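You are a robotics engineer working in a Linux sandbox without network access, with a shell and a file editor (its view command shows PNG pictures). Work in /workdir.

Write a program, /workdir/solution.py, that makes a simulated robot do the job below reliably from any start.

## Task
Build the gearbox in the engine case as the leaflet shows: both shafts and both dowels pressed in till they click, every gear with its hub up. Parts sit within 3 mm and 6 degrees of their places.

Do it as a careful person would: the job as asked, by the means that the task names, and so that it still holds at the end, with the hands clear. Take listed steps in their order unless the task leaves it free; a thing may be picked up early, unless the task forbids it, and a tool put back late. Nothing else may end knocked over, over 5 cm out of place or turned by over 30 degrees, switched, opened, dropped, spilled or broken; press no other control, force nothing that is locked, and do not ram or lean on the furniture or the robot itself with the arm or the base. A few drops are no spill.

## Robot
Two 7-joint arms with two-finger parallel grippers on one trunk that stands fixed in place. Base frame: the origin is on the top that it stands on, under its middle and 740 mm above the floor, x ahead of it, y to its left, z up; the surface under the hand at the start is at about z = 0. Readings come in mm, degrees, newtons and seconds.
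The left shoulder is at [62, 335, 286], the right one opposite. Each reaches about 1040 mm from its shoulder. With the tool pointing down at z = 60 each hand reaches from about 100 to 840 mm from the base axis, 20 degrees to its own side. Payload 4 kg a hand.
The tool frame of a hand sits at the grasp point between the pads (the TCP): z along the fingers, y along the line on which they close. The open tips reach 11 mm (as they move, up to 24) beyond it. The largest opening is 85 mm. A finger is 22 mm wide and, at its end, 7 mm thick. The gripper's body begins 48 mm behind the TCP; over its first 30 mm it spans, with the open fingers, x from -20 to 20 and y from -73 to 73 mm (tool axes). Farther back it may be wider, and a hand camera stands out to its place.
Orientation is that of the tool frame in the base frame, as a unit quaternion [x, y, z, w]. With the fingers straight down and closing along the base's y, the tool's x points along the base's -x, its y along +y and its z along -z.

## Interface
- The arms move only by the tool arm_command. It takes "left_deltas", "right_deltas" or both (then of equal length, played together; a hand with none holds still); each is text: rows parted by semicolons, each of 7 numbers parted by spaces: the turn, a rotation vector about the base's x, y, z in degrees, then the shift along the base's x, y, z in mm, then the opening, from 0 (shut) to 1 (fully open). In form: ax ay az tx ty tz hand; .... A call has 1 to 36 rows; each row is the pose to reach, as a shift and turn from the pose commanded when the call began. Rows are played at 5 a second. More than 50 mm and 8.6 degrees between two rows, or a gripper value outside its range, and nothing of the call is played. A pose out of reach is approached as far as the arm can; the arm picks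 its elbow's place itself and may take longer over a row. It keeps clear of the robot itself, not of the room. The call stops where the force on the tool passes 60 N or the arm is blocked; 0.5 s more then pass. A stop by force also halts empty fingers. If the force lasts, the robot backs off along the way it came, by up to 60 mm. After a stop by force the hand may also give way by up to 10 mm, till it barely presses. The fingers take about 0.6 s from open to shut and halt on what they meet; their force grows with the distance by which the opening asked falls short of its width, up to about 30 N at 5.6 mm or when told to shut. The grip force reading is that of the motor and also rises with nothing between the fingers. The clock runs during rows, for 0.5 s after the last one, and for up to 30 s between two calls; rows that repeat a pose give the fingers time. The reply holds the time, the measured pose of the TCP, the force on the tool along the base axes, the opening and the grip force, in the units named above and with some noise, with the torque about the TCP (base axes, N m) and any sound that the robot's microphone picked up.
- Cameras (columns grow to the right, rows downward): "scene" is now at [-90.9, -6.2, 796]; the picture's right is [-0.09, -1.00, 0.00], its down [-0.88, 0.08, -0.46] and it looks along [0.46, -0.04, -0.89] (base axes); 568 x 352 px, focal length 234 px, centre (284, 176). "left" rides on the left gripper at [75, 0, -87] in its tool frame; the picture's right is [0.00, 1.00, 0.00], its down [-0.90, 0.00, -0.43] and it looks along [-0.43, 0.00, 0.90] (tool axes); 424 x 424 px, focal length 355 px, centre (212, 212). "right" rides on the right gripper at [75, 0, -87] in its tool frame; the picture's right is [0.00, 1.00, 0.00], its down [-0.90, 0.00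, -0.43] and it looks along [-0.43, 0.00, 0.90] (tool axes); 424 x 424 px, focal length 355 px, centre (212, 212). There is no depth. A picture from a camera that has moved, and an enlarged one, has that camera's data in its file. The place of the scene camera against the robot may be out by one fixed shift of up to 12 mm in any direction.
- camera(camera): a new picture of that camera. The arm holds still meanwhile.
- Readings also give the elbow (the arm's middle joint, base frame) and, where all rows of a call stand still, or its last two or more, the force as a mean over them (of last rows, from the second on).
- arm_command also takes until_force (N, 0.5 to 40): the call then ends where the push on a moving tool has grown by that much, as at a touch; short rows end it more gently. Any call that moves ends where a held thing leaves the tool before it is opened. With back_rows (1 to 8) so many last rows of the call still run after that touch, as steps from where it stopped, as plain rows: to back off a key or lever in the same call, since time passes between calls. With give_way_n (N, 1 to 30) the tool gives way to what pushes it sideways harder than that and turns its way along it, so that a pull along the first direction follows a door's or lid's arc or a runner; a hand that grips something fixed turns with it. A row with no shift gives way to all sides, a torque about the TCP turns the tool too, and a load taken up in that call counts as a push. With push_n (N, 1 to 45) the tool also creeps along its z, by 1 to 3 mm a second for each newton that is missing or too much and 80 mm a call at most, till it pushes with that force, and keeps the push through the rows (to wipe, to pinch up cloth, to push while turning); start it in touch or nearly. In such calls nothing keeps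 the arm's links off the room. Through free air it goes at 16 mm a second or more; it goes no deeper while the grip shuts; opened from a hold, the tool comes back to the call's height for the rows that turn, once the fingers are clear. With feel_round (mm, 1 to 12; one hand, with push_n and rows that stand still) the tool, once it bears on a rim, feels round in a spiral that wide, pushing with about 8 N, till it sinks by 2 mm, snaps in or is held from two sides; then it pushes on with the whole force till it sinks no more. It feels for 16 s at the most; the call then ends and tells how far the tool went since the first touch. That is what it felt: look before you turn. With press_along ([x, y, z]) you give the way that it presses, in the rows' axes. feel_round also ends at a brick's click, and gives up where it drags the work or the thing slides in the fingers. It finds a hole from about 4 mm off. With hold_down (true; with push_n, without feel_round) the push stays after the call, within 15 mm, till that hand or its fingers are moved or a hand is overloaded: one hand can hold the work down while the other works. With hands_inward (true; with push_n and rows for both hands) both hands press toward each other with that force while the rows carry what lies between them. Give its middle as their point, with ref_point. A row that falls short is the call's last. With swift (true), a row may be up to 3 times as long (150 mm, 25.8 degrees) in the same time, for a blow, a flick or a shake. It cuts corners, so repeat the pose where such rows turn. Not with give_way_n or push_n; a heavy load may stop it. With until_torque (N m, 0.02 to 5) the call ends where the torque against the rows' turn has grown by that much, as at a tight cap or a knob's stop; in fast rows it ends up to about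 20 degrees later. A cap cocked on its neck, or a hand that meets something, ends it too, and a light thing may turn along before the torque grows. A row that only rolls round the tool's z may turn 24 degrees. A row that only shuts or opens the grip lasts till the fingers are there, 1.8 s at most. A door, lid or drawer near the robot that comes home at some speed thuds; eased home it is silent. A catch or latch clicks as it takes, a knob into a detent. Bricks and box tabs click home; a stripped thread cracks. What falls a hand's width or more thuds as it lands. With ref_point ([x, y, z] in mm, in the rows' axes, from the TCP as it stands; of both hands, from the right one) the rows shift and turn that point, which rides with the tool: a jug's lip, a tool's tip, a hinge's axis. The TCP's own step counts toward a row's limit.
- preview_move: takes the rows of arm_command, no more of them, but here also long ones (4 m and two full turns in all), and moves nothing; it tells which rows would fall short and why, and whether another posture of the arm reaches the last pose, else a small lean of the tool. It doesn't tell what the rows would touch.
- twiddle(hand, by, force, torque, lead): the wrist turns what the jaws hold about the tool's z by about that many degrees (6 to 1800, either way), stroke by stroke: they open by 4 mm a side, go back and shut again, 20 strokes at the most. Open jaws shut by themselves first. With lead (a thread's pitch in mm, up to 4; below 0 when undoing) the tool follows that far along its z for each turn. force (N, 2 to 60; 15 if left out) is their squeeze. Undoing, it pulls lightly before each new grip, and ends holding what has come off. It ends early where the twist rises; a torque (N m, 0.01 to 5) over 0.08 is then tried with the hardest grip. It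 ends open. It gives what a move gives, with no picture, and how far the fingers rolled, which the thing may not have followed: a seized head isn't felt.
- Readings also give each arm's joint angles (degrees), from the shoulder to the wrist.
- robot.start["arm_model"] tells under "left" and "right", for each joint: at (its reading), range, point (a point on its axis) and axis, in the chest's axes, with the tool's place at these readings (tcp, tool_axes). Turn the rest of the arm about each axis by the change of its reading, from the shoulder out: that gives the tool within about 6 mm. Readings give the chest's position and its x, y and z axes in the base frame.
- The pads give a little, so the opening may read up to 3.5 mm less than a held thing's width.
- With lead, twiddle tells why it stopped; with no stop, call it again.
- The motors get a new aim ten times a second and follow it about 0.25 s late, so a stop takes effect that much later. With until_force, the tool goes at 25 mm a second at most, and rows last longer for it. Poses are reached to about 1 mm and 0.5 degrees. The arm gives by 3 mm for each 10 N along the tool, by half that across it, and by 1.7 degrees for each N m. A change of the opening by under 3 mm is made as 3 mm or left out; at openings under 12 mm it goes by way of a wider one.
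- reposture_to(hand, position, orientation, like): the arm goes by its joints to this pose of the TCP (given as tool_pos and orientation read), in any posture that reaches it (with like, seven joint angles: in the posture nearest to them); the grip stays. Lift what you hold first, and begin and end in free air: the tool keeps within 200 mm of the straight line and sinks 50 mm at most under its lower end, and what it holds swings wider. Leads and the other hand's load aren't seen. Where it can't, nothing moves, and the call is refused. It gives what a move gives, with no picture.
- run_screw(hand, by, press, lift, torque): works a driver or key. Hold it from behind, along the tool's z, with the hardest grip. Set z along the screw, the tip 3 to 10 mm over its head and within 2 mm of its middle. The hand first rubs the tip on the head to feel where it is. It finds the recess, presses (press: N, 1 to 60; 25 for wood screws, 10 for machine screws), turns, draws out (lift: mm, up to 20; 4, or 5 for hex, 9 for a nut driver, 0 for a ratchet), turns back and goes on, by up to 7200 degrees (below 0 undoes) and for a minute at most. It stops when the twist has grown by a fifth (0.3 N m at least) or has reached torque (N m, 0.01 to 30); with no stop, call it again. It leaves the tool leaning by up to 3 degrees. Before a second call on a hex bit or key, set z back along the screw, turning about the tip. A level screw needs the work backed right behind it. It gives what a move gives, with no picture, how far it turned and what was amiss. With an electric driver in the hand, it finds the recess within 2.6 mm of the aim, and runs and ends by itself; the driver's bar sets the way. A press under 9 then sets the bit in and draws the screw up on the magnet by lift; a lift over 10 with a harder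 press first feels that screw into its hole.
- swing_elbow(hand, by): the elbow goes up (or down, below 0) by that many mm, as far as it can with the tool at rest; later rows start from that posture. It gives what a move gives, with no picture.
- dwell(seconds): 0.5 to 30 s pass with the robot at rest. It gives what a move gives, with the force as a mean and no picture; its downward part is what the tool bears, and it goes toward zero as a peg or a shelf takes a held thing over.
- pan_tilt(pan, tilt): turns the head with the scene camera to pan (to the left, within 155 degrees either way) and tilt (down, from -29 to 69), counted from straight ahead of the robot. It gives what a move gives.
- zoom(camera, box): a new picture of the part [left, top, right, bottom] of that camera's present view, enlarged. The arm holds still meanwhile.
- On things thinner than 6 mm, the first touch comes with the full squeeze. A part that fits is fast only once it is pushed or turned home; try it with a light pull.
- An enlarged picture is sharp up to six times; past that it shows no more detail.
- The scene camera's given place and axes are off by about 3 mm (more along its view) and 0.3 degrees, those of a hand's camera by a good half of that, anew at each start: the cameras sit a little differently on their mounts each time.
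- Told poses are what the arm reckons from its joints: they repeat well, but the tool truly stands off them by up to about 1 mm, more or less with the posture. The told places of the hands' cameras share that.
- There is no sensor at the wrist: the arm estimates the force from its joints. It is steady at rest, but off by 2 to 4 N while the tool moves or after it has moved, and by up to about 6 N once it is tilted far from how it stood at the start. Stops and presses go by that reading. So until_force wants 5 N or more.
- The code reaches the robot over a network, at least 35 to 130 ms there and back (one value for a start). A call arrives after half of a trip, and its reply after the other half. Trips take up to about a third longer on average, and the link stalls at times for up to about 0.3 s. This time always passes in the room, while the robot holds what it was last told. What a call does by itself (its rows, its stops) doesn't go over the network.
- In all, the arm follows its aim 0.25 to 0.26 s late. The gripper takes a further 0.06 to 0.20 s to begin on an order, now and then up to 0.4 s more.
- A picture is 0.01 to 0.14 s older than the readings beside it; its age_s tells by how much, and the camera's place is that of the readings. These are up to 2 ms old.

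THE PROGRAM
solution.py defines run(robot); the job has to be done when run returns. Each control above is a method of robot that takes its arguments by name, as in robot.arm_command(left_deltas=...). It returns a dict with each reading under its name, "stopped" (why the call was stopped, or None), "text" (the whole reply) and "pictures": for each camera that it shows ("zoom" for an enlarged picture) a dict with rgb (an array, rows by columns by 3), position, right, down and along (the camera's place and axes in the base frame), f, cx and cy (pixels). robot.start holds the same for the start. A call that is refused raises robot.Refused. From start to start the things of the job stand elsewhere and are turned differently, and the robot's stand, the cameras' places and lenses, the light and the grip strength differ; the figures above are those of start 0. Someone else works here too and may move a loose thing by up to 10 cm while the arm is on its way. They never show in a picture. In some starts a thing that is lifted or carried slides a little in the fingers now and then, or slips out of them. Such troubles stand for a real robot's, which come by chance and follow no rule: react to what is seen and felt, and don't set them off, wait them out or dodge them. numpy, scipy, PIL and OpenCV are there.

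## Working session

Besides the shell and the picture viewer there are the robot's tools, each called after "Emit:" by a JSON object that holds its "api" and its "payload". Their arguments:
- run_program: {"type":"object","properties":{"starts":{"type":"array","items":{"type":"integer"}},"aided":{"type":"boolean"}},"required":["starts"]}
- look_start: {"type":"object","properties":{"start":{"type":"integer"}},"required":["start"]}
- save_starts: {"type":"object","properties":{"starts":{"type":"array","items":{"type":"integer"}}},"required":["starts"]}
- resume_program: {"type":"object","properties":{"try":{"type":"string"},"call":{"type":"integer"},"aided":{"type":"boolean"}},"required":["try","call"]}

Start 0 reads:
time_s: 0.0
left_tool_pos: [362.9, 101.7, 353.2]
left_orientation: [0.0, 1.0, -0.001, 0.001]
left_ft_force: [0.0, 0.0, 0.0]
left_torque: [0.0, 0.0, 0.0]
left_width: 85.3
left_finger_force: 0.1
left_joint angles: [18.0, 10.5, -23.1, 87.3, 4.1, 83.0, 138.8]
left_elbow: [131.9, 313.1, 700.2]
right_tool_pos: [376.6, -263.0, 308.1]
right_orientation: [-0.001, 1.0, 0.001, 0.0]
right_ft_force: [0.0, 0.0, 0.0]
right_torque: [0.0, 0.0, 0.0]
right_width: 85.3
right_finger_force: 0.0
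right_joint angles: [122.3, -33.2, 75.8, 104.9, 32.2, 85.0, 127.8]
right_elbow: [188.9, -515.0, 640.9]
chest position: [0.2, -0.0, 285.7]
chest axes: [[1.0, 0.0, 0.0], [0.0, 1.0, 0.0], [0.0, 0.0, 1.0]]
head pan, tilt: [-5.1, 62.4]
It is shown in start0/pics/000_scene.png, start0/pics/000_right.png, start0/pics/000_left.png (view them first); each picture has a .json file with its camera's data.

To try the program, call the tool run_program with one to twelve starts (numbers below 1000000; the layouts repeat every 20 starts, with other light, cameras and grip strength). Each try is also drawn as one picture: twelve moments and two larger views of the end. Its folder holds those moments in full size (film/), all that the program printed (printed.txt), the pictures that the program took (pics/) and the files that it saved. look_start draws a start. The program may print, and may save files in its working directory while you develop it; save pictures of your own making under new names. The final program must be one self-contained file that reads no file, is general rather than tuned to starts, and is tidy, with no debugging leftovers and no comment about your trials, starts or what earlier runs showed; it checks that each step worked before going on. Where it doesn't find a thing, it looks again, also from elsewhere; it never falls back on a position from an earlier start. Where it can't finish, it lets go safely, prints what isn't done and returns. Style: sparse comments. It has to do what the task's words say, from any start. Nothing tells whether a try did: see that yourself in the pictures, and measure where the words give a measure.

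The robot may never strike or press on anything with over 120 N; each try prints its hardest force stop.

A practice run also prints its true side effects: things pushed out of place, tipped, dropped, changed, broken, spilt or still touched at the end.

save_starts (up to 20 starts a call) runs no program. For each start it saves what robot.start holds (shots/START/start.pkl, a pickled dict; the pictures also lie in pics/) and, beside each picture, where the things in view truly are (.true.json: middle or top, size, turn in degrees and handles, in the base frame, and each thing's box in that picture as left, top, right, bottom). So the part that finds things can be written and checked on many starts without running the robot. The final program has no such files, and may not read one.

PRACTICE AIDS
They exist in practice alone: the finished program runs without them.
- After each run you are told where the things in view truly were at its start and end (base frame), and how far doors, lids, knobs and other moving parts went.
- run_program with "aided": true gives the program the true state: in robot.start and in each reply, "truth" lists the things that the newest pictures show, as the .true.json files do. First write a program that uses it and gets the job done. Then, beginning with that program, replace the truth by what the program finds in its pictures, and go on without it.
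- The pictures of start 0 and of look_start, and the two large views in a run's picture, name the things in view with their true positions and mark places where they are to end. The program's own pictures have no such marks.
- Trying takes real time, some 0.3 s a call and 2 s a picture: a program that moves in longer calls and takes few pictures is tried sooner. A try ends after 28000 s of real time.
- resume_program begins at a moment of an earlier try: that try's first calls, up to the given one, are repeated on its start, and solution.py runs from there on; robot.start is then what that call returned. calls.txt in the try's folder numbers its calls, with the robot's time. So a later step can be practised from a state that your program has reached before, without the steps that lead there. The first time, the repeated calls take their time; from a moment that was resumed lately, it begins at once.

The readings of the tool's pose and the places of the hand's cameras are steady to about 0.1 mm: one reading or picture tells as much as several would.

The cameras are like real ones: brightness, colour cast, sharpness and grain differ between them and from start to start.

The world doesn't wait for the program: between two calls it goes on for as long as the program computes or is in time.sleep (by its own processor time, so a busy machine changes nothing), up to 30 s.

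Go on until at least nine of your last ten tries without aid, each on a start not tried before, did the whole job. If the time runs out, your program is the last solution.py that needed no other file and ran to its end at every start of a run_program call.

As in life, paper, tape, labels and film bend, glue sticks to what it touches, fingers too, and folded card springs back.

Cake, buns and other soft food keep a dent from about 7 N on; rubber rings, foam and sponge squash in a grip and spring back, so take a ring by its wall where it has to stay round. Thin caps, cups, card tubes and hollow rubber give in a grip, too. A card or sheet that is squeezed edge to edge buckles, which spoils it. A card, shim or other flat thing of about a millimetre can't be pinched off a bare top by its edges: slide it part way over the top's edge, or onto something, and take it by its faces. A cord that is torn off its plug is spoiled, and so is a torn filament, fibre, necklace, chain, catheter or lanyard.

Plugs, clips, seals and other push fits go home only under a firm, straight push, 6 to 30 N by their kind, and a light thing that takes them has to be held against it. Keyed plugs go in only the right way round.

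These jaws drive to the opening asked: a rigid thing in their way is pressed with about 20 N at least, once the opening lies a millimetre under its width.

```bash
cd /workdir; ls -laR . | head -60; cat start0/pics/*.json; nproc; free -g; python3 -c "import cv2, numpy, scipy; print(cv2.__version__, numpy.__version__, scipy.__version__)"
```

```text
.:
total 16
drwxr-xr-x  4 agent agent 4096 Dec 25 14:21 .
drwxr-xr-x 22 root  root  4096 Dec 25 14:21 ..
drwxr-xr-x  2 agent agent 4096 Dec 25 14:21 pics
drwxr-xr-x  3 agent agent 4096 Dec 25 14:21 start0

./pics:
total 8
drwxr-xr-x 2 agent agent 4096 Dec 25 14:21 .
drwxr-xr-x 4 agent agent 4096 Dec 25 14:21 ..

./start0:
total 12
drwxr-xr-x 3 agent agent 4096 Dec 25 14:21 .
drwxr-xr-x 4 agent agent 4096 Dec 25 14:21 ..
drwxr-xr-x 2 agent agent 4096 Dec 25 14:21 pics

./start0/pics:
total 840
drwxr-xr-x 2 agent agent   4096 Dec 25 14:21 .
drwxr-xr-x 3 agent agent   4096 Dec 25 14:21 ..
-rw-r--r-- 1 agent agent    194 Jan  1  1970 000_left.json
-rw-r--r-- 1 agent agent 279842 Jan  1  1970 000_left.png
-rw-r--r-- 1 agent agent    191 Jan  1  1970 000_right.json
-rw-r--r-- 1 agent agent 241357 Jan  1  1970 000_right.png
-rw-r--r-- 1 agent agent    194 Jan  1  1970 000_scene.json
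-rw-r--r-- 1 agent agent 313000 Jan  1  1970 000_scene.png
{"position": [288.0, 101.3, 439.2], "right": [-0.0002, 1.0, -0.0014], "down": [0.9015, 0.0008, 0.4327], "along": [0.4327, -0.0012, -0.9015], "f": 354.9, "cx": 212.0, "cy": 212.0, "age_s": 0.022}{"position": [302.1, -263.8, 395.8], "right": [-0.002, 1.0, 0.001], "down": [0.9021, 0.0014, 0.4316], "along": [0.4316, 0.0017, -0.9021], "f": 354.9, "cx": 212.0, "cy": 212.0, "age_s": 0.031}{"position": [-90.9, -6.2, 796.0], "right": [-0.0884, -0.9961, 0.0], "down": [-0.8827, 0.0784, -0.4633], "along": [0.4615, -0.041, -0.8862], "f": 233.9, "cx": 284.0, "cy": 176.0, "age_s": 0.051}2
               total        used        free      shared  buff/cache   available
Mem:               3           0           3           0           0           3
Swap:              0           0           0
4.12.0 2.3.5 1.16.1
```

View /workdir/start0/pics/000_scene.png

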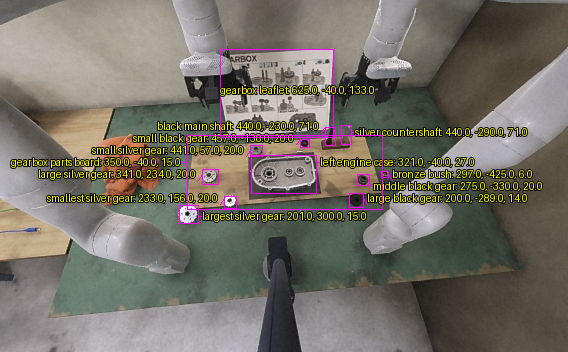

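View /workdir/start0/pics/000_right.png

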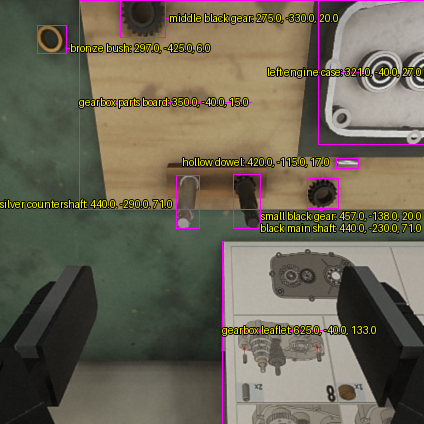

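View /workdir/start0/pics/000_left.png

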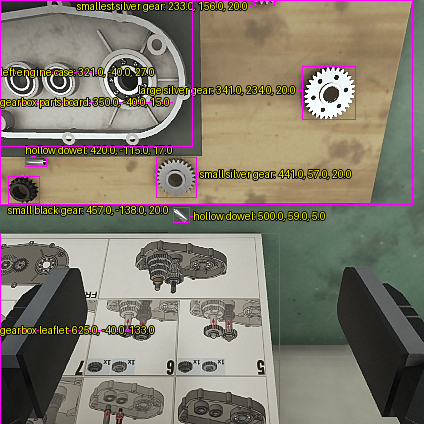

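Emit:
{"api": "save_starts", "payload": {"starts": [0,1,2,3,4,5,6,7,8,9,10,11,12,13,14,15,16,17,18,19]}}

```text
shots/0: start.pkl, pics/000_scene.true.json, pics/000_right.true.json, pics/000_left.true.json
shots/1: start.pkl, pics/000_scene.true.json, pics/000_right.true.json, pics/000_left.true.json
shots/2: start.pkl, pics/000_scene.true.json, pics/000_right.true.json, pics/000_left.true.json
shots/3: start.pkl, pics/000_scene.true.json, pics/000_right.true.json, pics/000_left.true.json
shots/4: start.pkl, pics/000_scene.true.json, pics/000_right.true.json, pics/000_left.true.json
shots/5: start.pkl, pics/000_scene.true.json, pics/000_right.true.json, pics/000_left.true.json
shots/6: start.pkl, pics/000_scene.true.json, pics/000_right.true.json, pics/000_left.true.json
shots/7: start.pkl, pics/000_scene.true.json, pics/000_right.true.json, pics/000_left.true.json
shots/8: start.pkl, pics/000_scene.true.json, pics/000_right.true.json, pics/000_left.true.json
shots/9: start.pkl, pics/000_scene.true.json, pics/000_right.true.json, pics/000_left.true.json
shots/10: start.pkl, pics/000_scene.true.json, pics/000_right.true.json, pics/000_left.true.json
shots/11: start.pkl, pics/000_scene.true.json, pics/000_right.true.json, pics/000_left.true.json
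shots/12: start.pkl, pics/000_scene.true.json, pics/000_right.true.json, pics/000_left.true.json
shots/13: start.pkl, pics/000_scene.true.json, pics/000_right.true.json, pics/000_left.true.json
shots/14: start.pkl, pics/000_scene.true.json, pics/000_right.true.json, pics/000_left.true.json
shots/15: start.pkl, pics/000_scene.true.json, pics/000_right.true.json, pics/000_left.true.json
shots/16: start.pkl, pics/000_scene.true.json, pics/000_right.true.json, pics/000_left.true.json
shots/17: start.pkl, pics/000_scene.true.json, pics/000_right.true.json, pics/000_left.true.json
shots/18: start.pkl, pics/000_scene.true.json, pics/000_right.true.json, pics/000_left.true.json
shots/19: start.pkl, pics/000_scene.true.json, pics/000_right.true.json, pics/000_left.true.json
```

Emit:
{"api": "look_start", "payload": {"start": 1}}

```text
time_s: 0.0
left_tool_pos: [359.3, 111.6, 359.3]
left_orientation: [0.0, 1.0, -0.001, 0.0]
left_ft_force: [0.0, 0.0, 0.0]
left_torque: [0.0, 0.0, 0.0]
left_width: 85.2
left_finger_force: 0.0
left_joint angles: [17.0, 9.1, -22.5, 87.7, 3.4, 83.8, 140.3]
left_elbow: [122.9, 317.0, 701.9]
right_tool_pos: [399.4, -227.4, 300.6]
right_orientation: [0.0, 1.0, -0.001, 0.0]
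right_ft_force: [0.0, 0.0, 0.0]
right_torque: [0.0, 0.0, 0.0]
right_width: 85.2
right_finger_force: 0.1
right_joint angles: [-37.6, 20.0, -72.2, 98.3, 19.7, 76.1, 141.5]
right_elbow: [164.0, -422.1, 683.1]
chest position: [-0.2, -0.0, 285.7]
chest axes: [[1.0, 0.0004, 0.0], [-0.0004, 1.0, 0.0], [0.0, 0.0, 1.0]]
head pan, tilt: [-5.7, 61.4]
pictures: runs/002_start1/pics/000_scene.png, runs/002_start1/pics/000_right.png, runs/002_start1/pics/000_left.png
```

```bash
cd /workdir; cat shots/0/pics/000_scene.true.json; echo; cat shots/0/pics/000_left.true.json; echo; python3 -c "
import pickle
d=pickle.load(open('shots/0/start.pkl','rb'))
for k,v in d.items():
    if k=='pictures':
        for c,p in v.items(): print(c,{a:(b.shape if hasattr(b,'shape') and a=='rgb' else b) for a,b in p.items()})
    else: print(k,repr(v))
"; ls -R shots/0 runs
```

```text
{"time_s": 0.0, "things": [{"name": "largest silver gear", "centre": [201.0, 300.0, 15.0], "size": [61.0, 59.0, 16.0], "yaw": 144.0, "tilt": 15, "foot_top_z": [-3.0, 34.0], "box": [179, 205, 198, 223]}, {"name": "small black gear", "centre": [457.0, -138.0, 20.0], "size": [29.0, 28.0, 16.0], "yaw": -168.0, "tilt": 0, "foot_top_z": [12.0, 28.0], "box": [300, 139, 309, 147]}, {"name": "large silver gear", "centre": [341.0, 234.0, 20.0], "size": [52.0, 51.0, 16.0], "yaw": -17.0, "tilt": 0, "foot_top_z": [12.0, 28.0], "box": [202, 169, 218, 184]}, {"name": "middle black gear", "centre": [275.0, -330.0, 20.0], "size": [36.0, 35.0, 16.0], "yaw": -90.0, "tilt": 0, "foot_top_z": [12.0, 28.0], "box": [357, 174, 369, 185]}, {"name": "small silver gear", "centre": [441.0, 57.0, 20.0], "size": [45.0, 44.0, 16.0], "yaw": 95.0, "tilt": 0, "foot_top_z": [12.0, 28.0], "box": [250, 145, 262, 156]}, {"name": "large black gear", "centre": [200.0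, -289.0, 14.0], "size": [43.0, 42.0, 16.0], "yaw": -86.0, "tilt": 18, "foot_top_z": [0.0, 29.0], "box": [349, 193, 363, 207]}, {"name": "smallest silver gear", "centre": [233.0, 156.0, 20.0], "size": [38.0, 37.0, 16.0], "yaw": 115.0, "tilt": 0, "foot_top_z": [12.0, 28.0], "box": [224, 196, 236, 208]}, {"name": "bronze bush", "centre": [297.0, -425.0, 6.0], "size": [24.0, 23.0, 11.0], "yaw": 160.0, "tilt": 180, "foot_top_z": [0.0, 11.0], "box": [381, 171, 388, 177]}, {"name": "black main shaft", "centre": [440.0, -230.0, 71.0], "size": [20.0, 20.0, 110.0], "yaw": -90.0, "tilt": 0, "foot_top_z": [16.0, 126.0], "box": [325, 127, 335, 145]}, {"name": "silver countershaft", "centre": [440.0, -290.0, 71.0], "size": [20.0, 20.0, 110.0], "yaw": -90.0, "tilt": 0, "foot_top_z": [16.0, 126.0], "box": [341, 125, 351, 144]}, {"name": "hollow dowel", "centre": [500.0, 59.0, 5.0], "size": [10.0, 10.0, 22.0], "yaw": 135.0, "tilt": 90, "foot_top_z": [0.0, 10.0]}, {"name": "hollow dowel", "centre": [420.0, -115.0, 17.0], "size": [10.0, 10.0, 22.0], "yaw": -4.0, "tilt": 90, "foot_top_z": [12.0, 22.0]}, {"name": "left engine case", "centre": [321.0, -40.0, 27.0], "size": [239.0, 146.0, 26.0], "yaw": -90.0, "tilt": 0, "foot_top_z": [14.0, 40.0], "box": [251, 155, 316, 193]}, {"name": "gearbox parts board", "centre": [350.0, -40.0, 15.0], "size": [700.0, 260.0, 30.0], "yaw": -90.0, "tilt": 0, "foot_top_z": [0.0, 30.0], "box": [187, 135, 382, 209]}, {"name": "gearbox leaflet", "centre": [625.0, -40.0, 133.0], "size": [420.0, 193.0, 265.0], "yaw": -90.0, "tilt": 0, "foot_top_z": [0.0, 265.0], "box": [220, 49, 333, 137]}]}
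{"time_s": 0.0, "things": [{"name": "largest silver gear", "centre": [201.0, 300.0, 15.0], "size": [61.0, 59.0, 16.0], "yaw": 144.0, "tilt": 15, "foot_top_z": [-3.0, 34.0]}, {"name": "small black gear", "centre": [457.0, -138.0, 20.0], "size": [29.0, 28.0, 16.0], "yaw": -168.0, "tilt": 0, "foot_top_z": [12.0, 28.0], "box": [8, 176, 39, 203]}, {"name": "large silver gear", "centre": [341.0, 234.0, 20.0], "size": [52.0, 51.0, 16.0], "yaw": -17.0, "tilt": 0, "foot_top_z": [12.0, 28.0], "box": [302, 66, 355, 119]}, {"name": "middle black gear", "centre": [275.0, -330.0, 20.0], "size": [36.0, 35.0, 16.0], "yaw": -90.0, "tilt": 0, "foot_top_z": [12.0, 28.0]}, {"name": "small silver gear", "centre": [441.0, 57.0, 20.0], "size": [45.0, 44.0, 16.0], "yaw": 95.0, "tilt": 0, "foot_top_z": [12.0, 28.0], "box": [156, 157, 196, 197]}, {"name": "large black gear", "centre": [200.0, -289.0, 14.0], "size": [43.0, 42.0, 16.0], "yaw": -86.0, "tilt": 18, "foot_top_z": [0.0, 29.0]}, {"name": "smallest silver gear", "centre": [233.0, 156.0, 20.0], "size": [38.0, 37.0, 16.0], "yaw": 115.0, "tilt": 0, "foot_top_z": [12.0, 28.0], "box": [254, 0, 274, 5]}, {"name": "bronze bush", "centre": [297.0, -425.0, 6.0], "size": [24.0, 23.0, 11.0], "yaw": 160.0, "tilt": 180, "foot_top_z": [0.0, 11.0]}, {"name": "black main shaft", "centre": [440.0, -230.0, 71.0], "size": [20.0, 20.0, 110.0], "yaw": -90.0, "tilt": 0, "foot_top_z": [16.0, 126.0]}, {"name": "silver countershaft", "centre": [440.0, -290.0, 71.0], "size": [20.0, 20.0, 110.0], "yaw": -90.0, "tilt": 0, "foot_top_z": [16.0, 126.0]}, {"name": "hollow dowel", "centre": [500.0, 59.0, 5.0], "size": [10.0, 10.0, 22.0], "yaw": 135.0, "tilt": 90, "foot_top_z": [0.0, 10.0], "box": [173, 207, 189, 222]}, {"name": "hollow dowel", "centre": [420.0, -115.0, 17.0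], "size": [10.0, 10.0, 22.0], "yaw": -4.0, "tilt": 90, "foot_top_z": [12.0, 22.0], "box": [25, 157, 46, 166]}, {"name": "left engine case", "centre": [321.0, -40.0, 27.0], "size": [239.0, 146.0, 26.0], "yaw": -90.0, "tilt": 0, "foot_top_z": [14.0, 40.0], "box": [0, 0, 192, 146]}, {"name": "gearbox parts board", "centre": [350.0, -40.0, 15.0], "size": [700.0, 260.0, 30.0], "yaw": -90.0, "tilt": 0, "foot_top_z": [0.0, 30.0], "box": [0, 0, 412, 204]}, {"name": "gearbox leaflet", "centre": [625.0, -40.0, 133.0], "size": [420.0, 193.0, 265.0], "yaw": -90.0, "tilt": 0, "foot_top_z": [0.0, 265.0], "box": [0, 233, 279, 424]}]}
stopped None
text 'time_s: 0.0\nleft_tool_pos: [362.9, 101.7, 353.2]\nleft_orientation: [0.0, 1.0, -0.001, 0.001]\nleft_ft_force: [0.0, 0.0, 0.0]\nleft_torque: [0.0, 0.0, 0.0]\nleft_width: 85.3\nleft_finger_force: 0.1\nleft_joint angles: [18.0, 10.5, -23.1, 87.3, 4.1, 83.0, 138.8]\nleft_elbow: [131.9, 313.1, 700.2]\nright_tool_pos: [376.6, -263.0, 308.1]\nright_orientation: [-0.001, 1.0, 0.001, 0.0]\nright_ft_force: [0.0, 0.0, 0.0]\nright_torque: [0.0, 0.0, 0.0]\nright_width: 85.3\nright_finger_force: 0.0\nright_joint angles: [122.3, -33.2, 75.8, 104.9, 32.2, 85.0, 127.8]\nright_elbow: [188.9, -515.0, 640.9]\nchest position: [0.2, -0.0, 285.7]\nchest axes: [[1.0, 0.0, 0.0], [0.0, 1.0, 0.0], [0.0, 0.0, 1.0]]\nhead pan, tilt: [-5.1, 62.4]'
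time_s 0.0
left_tool_pos [362.9, 101.7, 353.2]
left_orientation [0.0, 1.0, -0.001, 0.001]
left_ft_force [0.0, 0.0, 0.0]
left_torque [0.0, 0.0, 0.0]
left_width 85.3
left_finger_force 0.1
left_joint angles [18.0, 10.5, -23.1, 87.3, 4.1, 83.0, 138.8]
left_elbow [131.9, 313.1, 700.2]
right_tool_pos [376.6, -263.0, 308.1]
right_orientation [-0.001, 1.0, 0.001, 0.0]
right_ft_force [0.0, 0.0, 0.0]
right_torque [0.0, 0.0, 0.0]
right_width 85.3
right_finger_force 0.0
right_joint angles [122.3, -33.2, 75.8, 104.9, 32.2, 85.0, 127.8]
right_elbow [188.9, -515.0, 640.9]
chest position [0.2, -0.0, 285.7]
chest axes [[1.0, 0.0, 0.0], [0.0, 1.0, 0.0], [0.0, 0.0, 1.0]]
head pan, tilt [-5.1, 62.4]
scene {'position': array([-90.9,  -6.2, 796. ]), 'right': array([-0.0884, -0.9961,  0.    ]), 'down': array([-0.8827,  0.0784, -0.4633]), 'along': array([ 0.4615, -0.041 , -0.8862]), 'f': 233.9, 'cx': 284.0, 'cy': 176.0, 'age_s': 0.051, 'rgb': (352, 568, 3)}
right {'position': array([ 302.1, -263.8,  395.8]), 'right': array([-0.002,  1.   ,  0.001]), 'down': array([0.9021, 0.0014, 0.4316]), 'along': array([ 0.4316,  0.0017, -0.9021]), 'f': 354.9, 'cx': 212.0, 'cy': 212.0, 'age_s': 0.031, 'rgb': (424, 424, 3)}
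left {'position': array([288. , 101.3, 439.2]), 'right': array([-2.0e-04,  1.0e+00, -1.4e-03]), 'down': array([9.015e-01, 8.000e-04, 4.327e-01]), 'along': array([ 0.4327, -0.0012, -0.9015]), 'f': 354.9, 'cx': 212.0, 'cy': 212.0, 'age_s': 0.022, 'rgb': (424, 424, 3)}
arm_model {'left': {'at': [17.99, 10.45, -23.09, 87.31, 4.13, 82.97, 138.8], 'range': [[-175.0, 175.0], [-126.0, 126.0], [-175.0, 175.0], [2.0, 145.0], [-175.0, 175.0], [-117.0, 117.0], [-175.0, 175.0]], 'point': [[60.0, 330.0, -128.3], [61.7, 335.1, 0.0], [99.9, 329.4, 206.9], [132.1, 312.8, 414.3], [283.5, 171.6, 389.6], [362.5, 102.1, 376.8], [362.6, 101.8, 209.4]], 'axis': [[0.0, 0.0, -1.0], [0.3089, 0.9511, 0.0], [0.1725, -0.056, 0.9834], [0.651, 0.7557, -0.0711], [0.7465, -0.6544, -0.1205], [0.6592, 0.752, 0.0003], [0.0016, -0.001, -1.0]], 'slides': [False, False, False, False, False, False, False], 'tcp': [362.9, 101.7, 67.3], 'tool_axes': [[-1.0, 0.0006, -0.0016], [0.0006, 1.0, -0.001], [0.0016, -0.001, -1.0]]}, 'right': {'at': [122.33, -33.21, 75.79, 104.95, 32.17, 85.0, 127.81], 'range': [[-175.0, 175.0], [-126.0, 126.0], [-175.0, 175.0], [2.0, 145.0], [-175.0, 175.0], [-117.0, 117.0], [-175.0, 175.0]], 'point': [[60.0, -330.0, -128.3], [64.5, -327.1, 0.0], [131.6, -421.1, 176.1], [189.1, -514.9, 355.5], [312.1, -347.1, 340.9], [376.5, -263.5, 331.8], [376.4, -263.2, 164.4]], 'axis': [[0.0, 0.0, 1.0], [-0.845, -0.5348, 0.0], [-0.2929, 0.4627, -0.8367], [-0.6412, 0.554, 0.5309], [-0.6097, -0.788, 0.0859], [-0.7909, 0.612, 0.0004], [-0.0004, -0.0013, 1.0]], 'slides': [False, False, False, False, False, False, False], 'tcp': [376.5, -263.0, 22.3], 'tool_axes': [[-1.0, -0.0013, -0.0004], [-0.0013, 1.0, 0.0012], [0.0004, 0.0013, -1.0]]}}
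runs:
002_start1

runs/002_start1:
pics

runs/002_start1/pics:
000_left.json
000_left.png
000_right.json
000_right.png
000_scene.json
000_scene.png

shots/0:
pics
start.pkl

shots/0/pics:
000_left.json
000_left.png
000_left.true.json
000_right.json
000_right.png
000_right.true.json
000_scene.json
000_scene.png
000_scene.true.json
```

View /workdir/runs/002_start1/pics/000_scene.png

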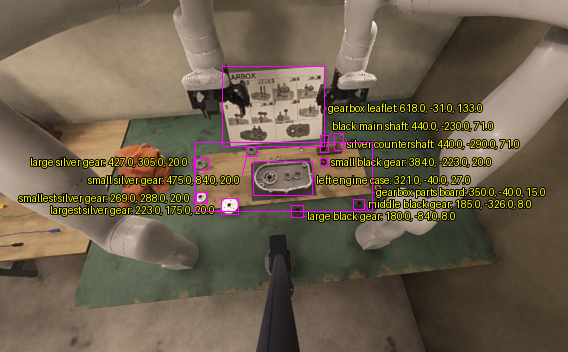

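```bash
cd /workdir; python3 -c "
import json,pickle
for s in range(20):
    seen={}
    for c in ['scene','left','right']:
        for t in json.load(open(f'shots/{s}/pics/000_{c}.true.json'))['things']:
            seen[(t['name'],tuple(t['centre']))]=t
    d=pickle.load(open(f'shots/{s}/start.pkl','rb'))
    print('==',s,d['left_tool_pos'],d['right_tool_pos'],d['head pan, tilt'],d['left_joint angles'],d['right_joint angles'], d['pictures']['scene']['f'],d['pictures']['left']['f'],d['pictures']['right']['f'])
    for k,t in sorted(seen.items()):
        print('   %-22s'%t['name'],t['centre'],'yaw',t['yaw'],'tilt',t['tilt'],t['foot_top_z'])
" > layouts.txt; head -170 layouts.txt
```

```text
== 0 [362.9, 101.7, 353.2] [376.6, -263.0, 308.1] [-5.1, 62.4] [18.0, 10.5, -23.1, 87.3, 4.1, 83.0, 138.8] [122.3, -33.2, 75.8, 104.9, 32.2, 85.0, 127.8] 233.9 354.9 354.9
   black main shaft       [440.0, -230.0, 71.0] yaw -90.0 tilt 0 [16.0, 126.0]
   bronze bush            [297.0, -425.0, 6.0] yaw 160.0 tilt 180 [0.0, 11.0]
   gearbox leaflet        [625.0, -40.0, 133.0] yaw -90.0 tilt 0 [0.0, 265.0]
   gearbox parts board    [350.0, -40.0, 15.0] yaw -90.0 tilt 0 [0.0, 30.0]
   hollow dowel           [420.0, -115.0, 17.0] yaw -4.0 tilt 90 [12.0, 22.0]
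   hollow dowel           [500.0, 59.0, 5.0] yaw 135.0 tilt 90 [0.0, 10.0]
   large black gear       [200.0, -289.0, 14.0] yaw -86.0 tilt 18 [0.0, 29.0]
   large silver gear      [341.0, 234.0, 20.0] yaw -17.0 tilt 0 [12.0, 28.0]
   largest silver gear    [201.0, 300.0, 15.0] yaw 144.0 tilt 15 [-3.0, 34.0]
   left engine case       [321.0, -40.0, 27.0] yaw -90.0 tilt 0 [14.0, 40.0]
   middle black gear      [275.0, -330.0, 20.0] yaw -90.0 tilt 0 [12.0, 28.0]
   silver countershaft    [440.0, -290.0, 71.0] yaw -90.0 tilt 0 [16.0, 126.0]
   small black gear       [457.0, -138.0, 20.0] yaw -168.0 tilt 0 [12.0, 28.0]
   small silver gear      [441.0, 57.0, 20.0] yaw 95.0 tilt 0 [12.0, 28.0]
   smallest silver gear   [233.0, 156.0, 20.0] yaw 115.0 tilt 0 [12.0, 28.0]
== 1 [359.3, 111.6, 359.3] [399.4, -227.4, 300.6] [-5.7, 61.4] [17.0, 9.1, -22.5, 87.7, 3.4, 83.8, 140.3] [-37.6, 20.0, -72.2, 98.3, 19.7, 76.1, 141.5] 211.8 354.9 354.9
   black main shaft       [440.0, -230.0, 71.0] yaw -90.0 tilt 0 [16.0, 126.0]
   gearbox leaflet        [618.0, -31.0, 133.0] yaw -90.0 tilt 0 [0.0, 265.0]
   gearbox parts board    [350.0, -40.0, 15.0] yaw -90.0 tilt 0 [0.0, 30.0]
   hollow dowel           [424.0, -31.0, 18.0] yaw -73.0 tilt 84 [12.0, 24.0]
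   hollow dowel           [461.0, -137.0, 17.0] yaw 101.0 tilt 90 [12.0, 22.0]
   large black gear       [180.0, -84.0, 8.0] yaw 13.0 tilt 0 [0.0, 16.0]
   large silver gear      [427.0, 305.0, 20.0] yaw 36.0 tilt 0 [12.0, 28.0]
   largest silver gear    [223.0, 175.0, 20.0] yaw -73.0 tilt 0 [12.0, 28.0]
   left engine case       [321.0, -40.0, 27.0] yaw -90.0 tilt 0 [14.0, 40.0]
   middle black gear      [185.0, -326.0, 8.0] yaw -21.0 tilt 0 [0.0, 16.0]
   silver countershaft    [440.0, -290.0, 71.0] yaw -90.0 tilt 0 [16.0, 126.0]
   small black gear       [384.0, -223.0, 20.0] yaw -66.0 tilt 0 [12.0, 28.0]
   small silver gear      [475.0, 84.0, 20.0] yaw -78.0 tilt 0 [12.0, 28.0]
   smallest silver gear   [269.0, 288.0, 20.0] yaw -101.0 tilt 0 [12.0, 28.0]
== 2 [477.5, 259.1, 259.2] [352.3, -130.7, 364.0] [21.2, 68.8] [-11.5, 21.0, -29.2, 92.7, 10.8, 69.1, 160.0] [9.8, 7.1, -27.9, 89.3, 3.3, 84.5, 142.3] 264.6 354.9 354.9
   black main shaft       [440.0, -130.0, 71.0] yaw -90.0 tilt 0 [16.0, 126.0]
   bronze bush            [476.0, -248.0, 18.0] yaw -88.0 tilt 0 [12.0, 23.0]
   gearbox leaflet        [616.0, 7.0, 133.0] yaw -91.0 tilt 0 [0.0, 265.0]
   gearbox parts board    [350.0, 60.0, 15.0] yaw -90.0 tilt 0 [0.0, 30.0]
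   hollow dowel           [411.0, 203.0, 17.0] yaw 169.0 tilt 90 [12.0, 22.0]
   large black gear       [180.0, -62.0, 8.0] yaw -147.0 tilt 0 [0.0, 16.0]
   large silver gear      [296.0, 426.0, 15.0] yaw -55.0 tilt 18 [-3.0, 34.0]
   largest silver gear    [237.0, 308.0, 20.0] yaw 127.0 tilt 0 [12.0, 28.0]
   left engine case       [321.0, 60.0, 27.0] yaw -90.0 tilt 0 [14.0, 40.0]
   middle black gear      [196.0, -278.0, 8.0] yaw -45.0 tilt 0 [0.0, 16.0]Traceback (most recent call last):
  File "<string>", line 11, in <module>
    print('   %-22s'%t['name'],t['centre'],'yaw',t['yaw'],'tilt',t['tilt'],t['foot_top_z'])
                                                 ~^^^^^^^
KeyError: 'yaw'
```

```bash
cd /workdir; cat > solution.py <<'E'
import numpy as np
from PIL import Image
def run(robot):
    def sv(r,n):
        for k,p in r['pictures'].items():
            print(n,k,{a:(b.shape if a=='rgb' else b) for a,b in p.items()})
            Image.fromarray(p['rgb']).save(f'{n}_{k}.png')
    print(dir(robot))
    # move the arms aside
    rows=lambda dx,dy,dz,n:';'.join(f'0 0 0 {dx*i/n} {dy*i/n} {dz*i/n} 1' for i in range(1,n+1))
    r=robot.arm_command(left_deltas=rows(0,200,0,6),right_deltas=rows(0,-120,0,6))
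    print(r['text']); print(r.keys()); sv(r,'a')
    r=robot.pan_tilt(pan=-4,tilt=45); print(r['text']); sv(r,'b')
    r=robot.camera(camera='scene'); sv(r,'c')
    r=robot.zoom(camera='scene',box=[224,110,344,220]); sv(r,'d'); print(r['text'])
    r=robot.zoom(camera='scene',box=[224,110,284,170]); sv(r,'e')
    r=robot.zoom(camera='scene',box=[284,110,344,170]); sv(r,'f')
    r=robot.zoom(camera='scene',box=[224,160,284,220]); sv(r,'g')
    r=robot.zoom(camera='scene',box=[284,160,344,220]); sv(r,'h')
E
```

```text
(no output)
```

Emit:
{"api": "run_program", "payload": {"starts": [0], "aided": true}}

```text
start 0: the program ran to its end; ended at 4 s after 8 calls; force stops 0; side effects: none; picture: runs/003_start0/film.png
truly, at the start (base frame, mm): largest silver gear middle [201.0, 300.0, 15.0], turned 144.0 degrees; small black gear middle [457.0, -138.0, 20.0], turned -168.0 degrees; large silver gear middle [341.0, 234.0, 20.0], turned -17.0 degrees; middle black gear middle [275.0, -330.0, 20.0], turned -90.0 degrees; small silver gear middle [441.0, 57.0, 20.0], turned 95.0 degrees; large black gear middle [200.0, -289.0, 14.0], turned -86.0 degrees; smallest silver gear middle [233.0, 156.0, 20.0], turned 115.0 degrees; bronze bush middle [297.0, -425.0, 6.0], turned 160.0 degrees; black main shaft middle [440.0, -230.0, 71.0], turned -90.0 degrees; silver countershaft middle [440.0, -290.0, 71.0], turned -90.0 degrees; hollow dowel middle [500.0, 59.0, 5.0], turned 135.0 degrees; hollow dowel middle [420.0, -115.0, 17.0], turned -4.0 degrees; left engine case middle [321.0, -40.0, 27.0], turned -90.0 degrees; gearbox parts board middle [350.0, -40.0, 15.0], turned -90.0 degrees; gearbox leaflet middle [625.0, -40.0, 133.0], turned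 -90.0 degrees
truly, at the end (base frame, mm): largest silver gear middle [201.0, 300.0, 15.0], turned 144.0 degrees; small black gear middle [457.0, -138.0, 20.0], turned -168.0 degrees; large silver gear middle [341.0, 234.0, 20.0], turned -17.0 degrees; middle black gear middle [275.0, -330.0, 20.0], turned -90.0 degrees; small silver gear middle [441.0, 57.0, 20.0], turned 95.0 degrees; large black gear middle [200.0, -289.0, 14.0], turned -86.0 degrees; smallest silver gear middle [233.0, 156.0, 20.0], turned 115.0 degrees; bronze bush middle [297.0, -425.0, 6.0], turned 160.0 degrees; black main shaft middle [440.0, -230.0, 71.0], turned -90.0 degrees; silver countershaft middle [440.0, -290.0, 71.0], turned -90.0 degrees; hollow dowel middle [500.0, 59.0, 5.0], turned 135.0 degrees; hollow dowel middle [420.0, -115.0, 17.0], turned -4.0 degrees; orange shop t-shirt middle [408.0, 533.0, 44.0], its own corners (two of the hem, then the upper outer ends) [[400.0, 627.0, 3.0], [426.0, 523.0, 2.0], [279.0, 614.0, 12.0], [467.0, 602.0, 1.0]], the middle of its top edge [376.0, 423.0, 5.0], 12% lying open; left engine case middle [321.0, -40.0, 27.0], turned -90.0 degrees
 "left joints allow a turn about the tool's z of", "right joints allow a turn about the tool's z of", 'chest position', 'chest axes', 'head pan, tilt', 'truth', 'pictures'])
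time_s: 3.2
left_tool_pos: [362.6, 301.0, 353.2]
left_orientation: [0.0, 1.0, 0.0, 0.001]
left_ft_force: [0.3, -0.7, -0.5]
left_torque: [0.04, -0.12, 0.36]
left_width: 85.3
left_finger_force: 0.0
left_joint angles: [-3.3, -0.8, -8.4, 98.9, -0.1, 81.9, 175.0]
left_elbow: [53.2, 334.9, 706.9]
right_tool_pos: [376.1, -383.1, 308.0]
right_orientation: [-0.001, 1.0, 0.001, 0.0]
right_ft_force: [-0.7, 2.3, 0.4]
right_torque: [-0.38, -0.09, -0.01]
right_width: 85.3
right_finger_force: 0.0
right_joint angles: [105.5, -42.0, 69.0, 105.3, 38.7, 91.9, 138.8]
right_elbow: [143.0, -593.9, 603.1]
chest position: [0.2, -0.0, 285.7]
chest axes: [[1.0, 0.0, 0.0], [0.0, 1.0, 0.0], [0.0, 0.0, 1.0]]
head pan, tilt: [-4.1, 44.9]
c scene {'position': array([-70.4,  -6.4, 820.5]), 'right': array([-0.0711, -0.9975,  0.    ]), 'down': array([-0.7044,  0.0502, -0.708 ]), 'along': array([ 0.7062, -0.0504, -0.7062]), 'f': 233.9, 'cx': 284.0, 'cy': 176.0, 'age_s': 0.037, 'rgb': (352, 568, 3)}
d zoom {'position': array([-70.4,  -6.4, 820.5]), 'right': array([-0.0711, -0.9975,  0.    ]), 'down': array([-0.7044,  0.0502, -0.708 ]), 'along': array([ 0.7062, -0.0504, -0.7062]), 'f': 748.4, 'cx': 284.0, 'cy': 211.2, 'age_s': 0.046, 'rgb': (352, 568, 3)}
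3.20 times; it has an f, cx and cy of its own
e zoom {'position': array([-70.4,  -6.4, 820.5]), 'right': array([-0.0711, -0.9975,  0.    ]), 'down': array([-0.7044,  0.0502, -0.708 ]), 'along': array([ 0.7062, -0.0504, -0.7062]), 'f': 1372.0, 'cx': 460.0, 'cy': 387.2, 'age_s': 0.052, 'rgb': (352, 568, 3)}
f zoom {'position': array([-70.4,  -6.4, 820.5]), 'right': array([-0.0711, -0.9975,  0.    ]), 'down': array([-0.7044,  0.0502, -0.708 ]), 'along': array([ 0.7062, -0.0504, -0.7062]), 'f': 1372.0, 'cx': 108.0, 'cy': 387.2, 'age_s': 0.034, 'rgb': (352, 568, 3)}
g zoom {'position': array([-70.4,  -6.4, 820.5]), 'right': array([-0.0711, -0.9975,  0.    ]), 'down': array([-0.7044,  0.0502, -0.708 ]), 'along': array([ 0.7062, -0.0504, -0.7062]), 'f': 1372.0, 'cx': 460.0, 'cy': 93.9, 'age_s': 0.04, 'rgb': (352, 568, 3)}
h zoom {'position': array([-70.4,  -6.4, 820.5]), 'right': array([-0.0711, -0.9975,  0.    ]), 'down': array([-0.7044,  0.0502, -0.708 ]), 'along': array([ 0.7062, -0.0504, -0.7062]), 'f': 1372.0, 'cx': 108.0, 'cy': 93.9, 'age_s': 0.026, 'rgb': (352, 568, 3)}
```

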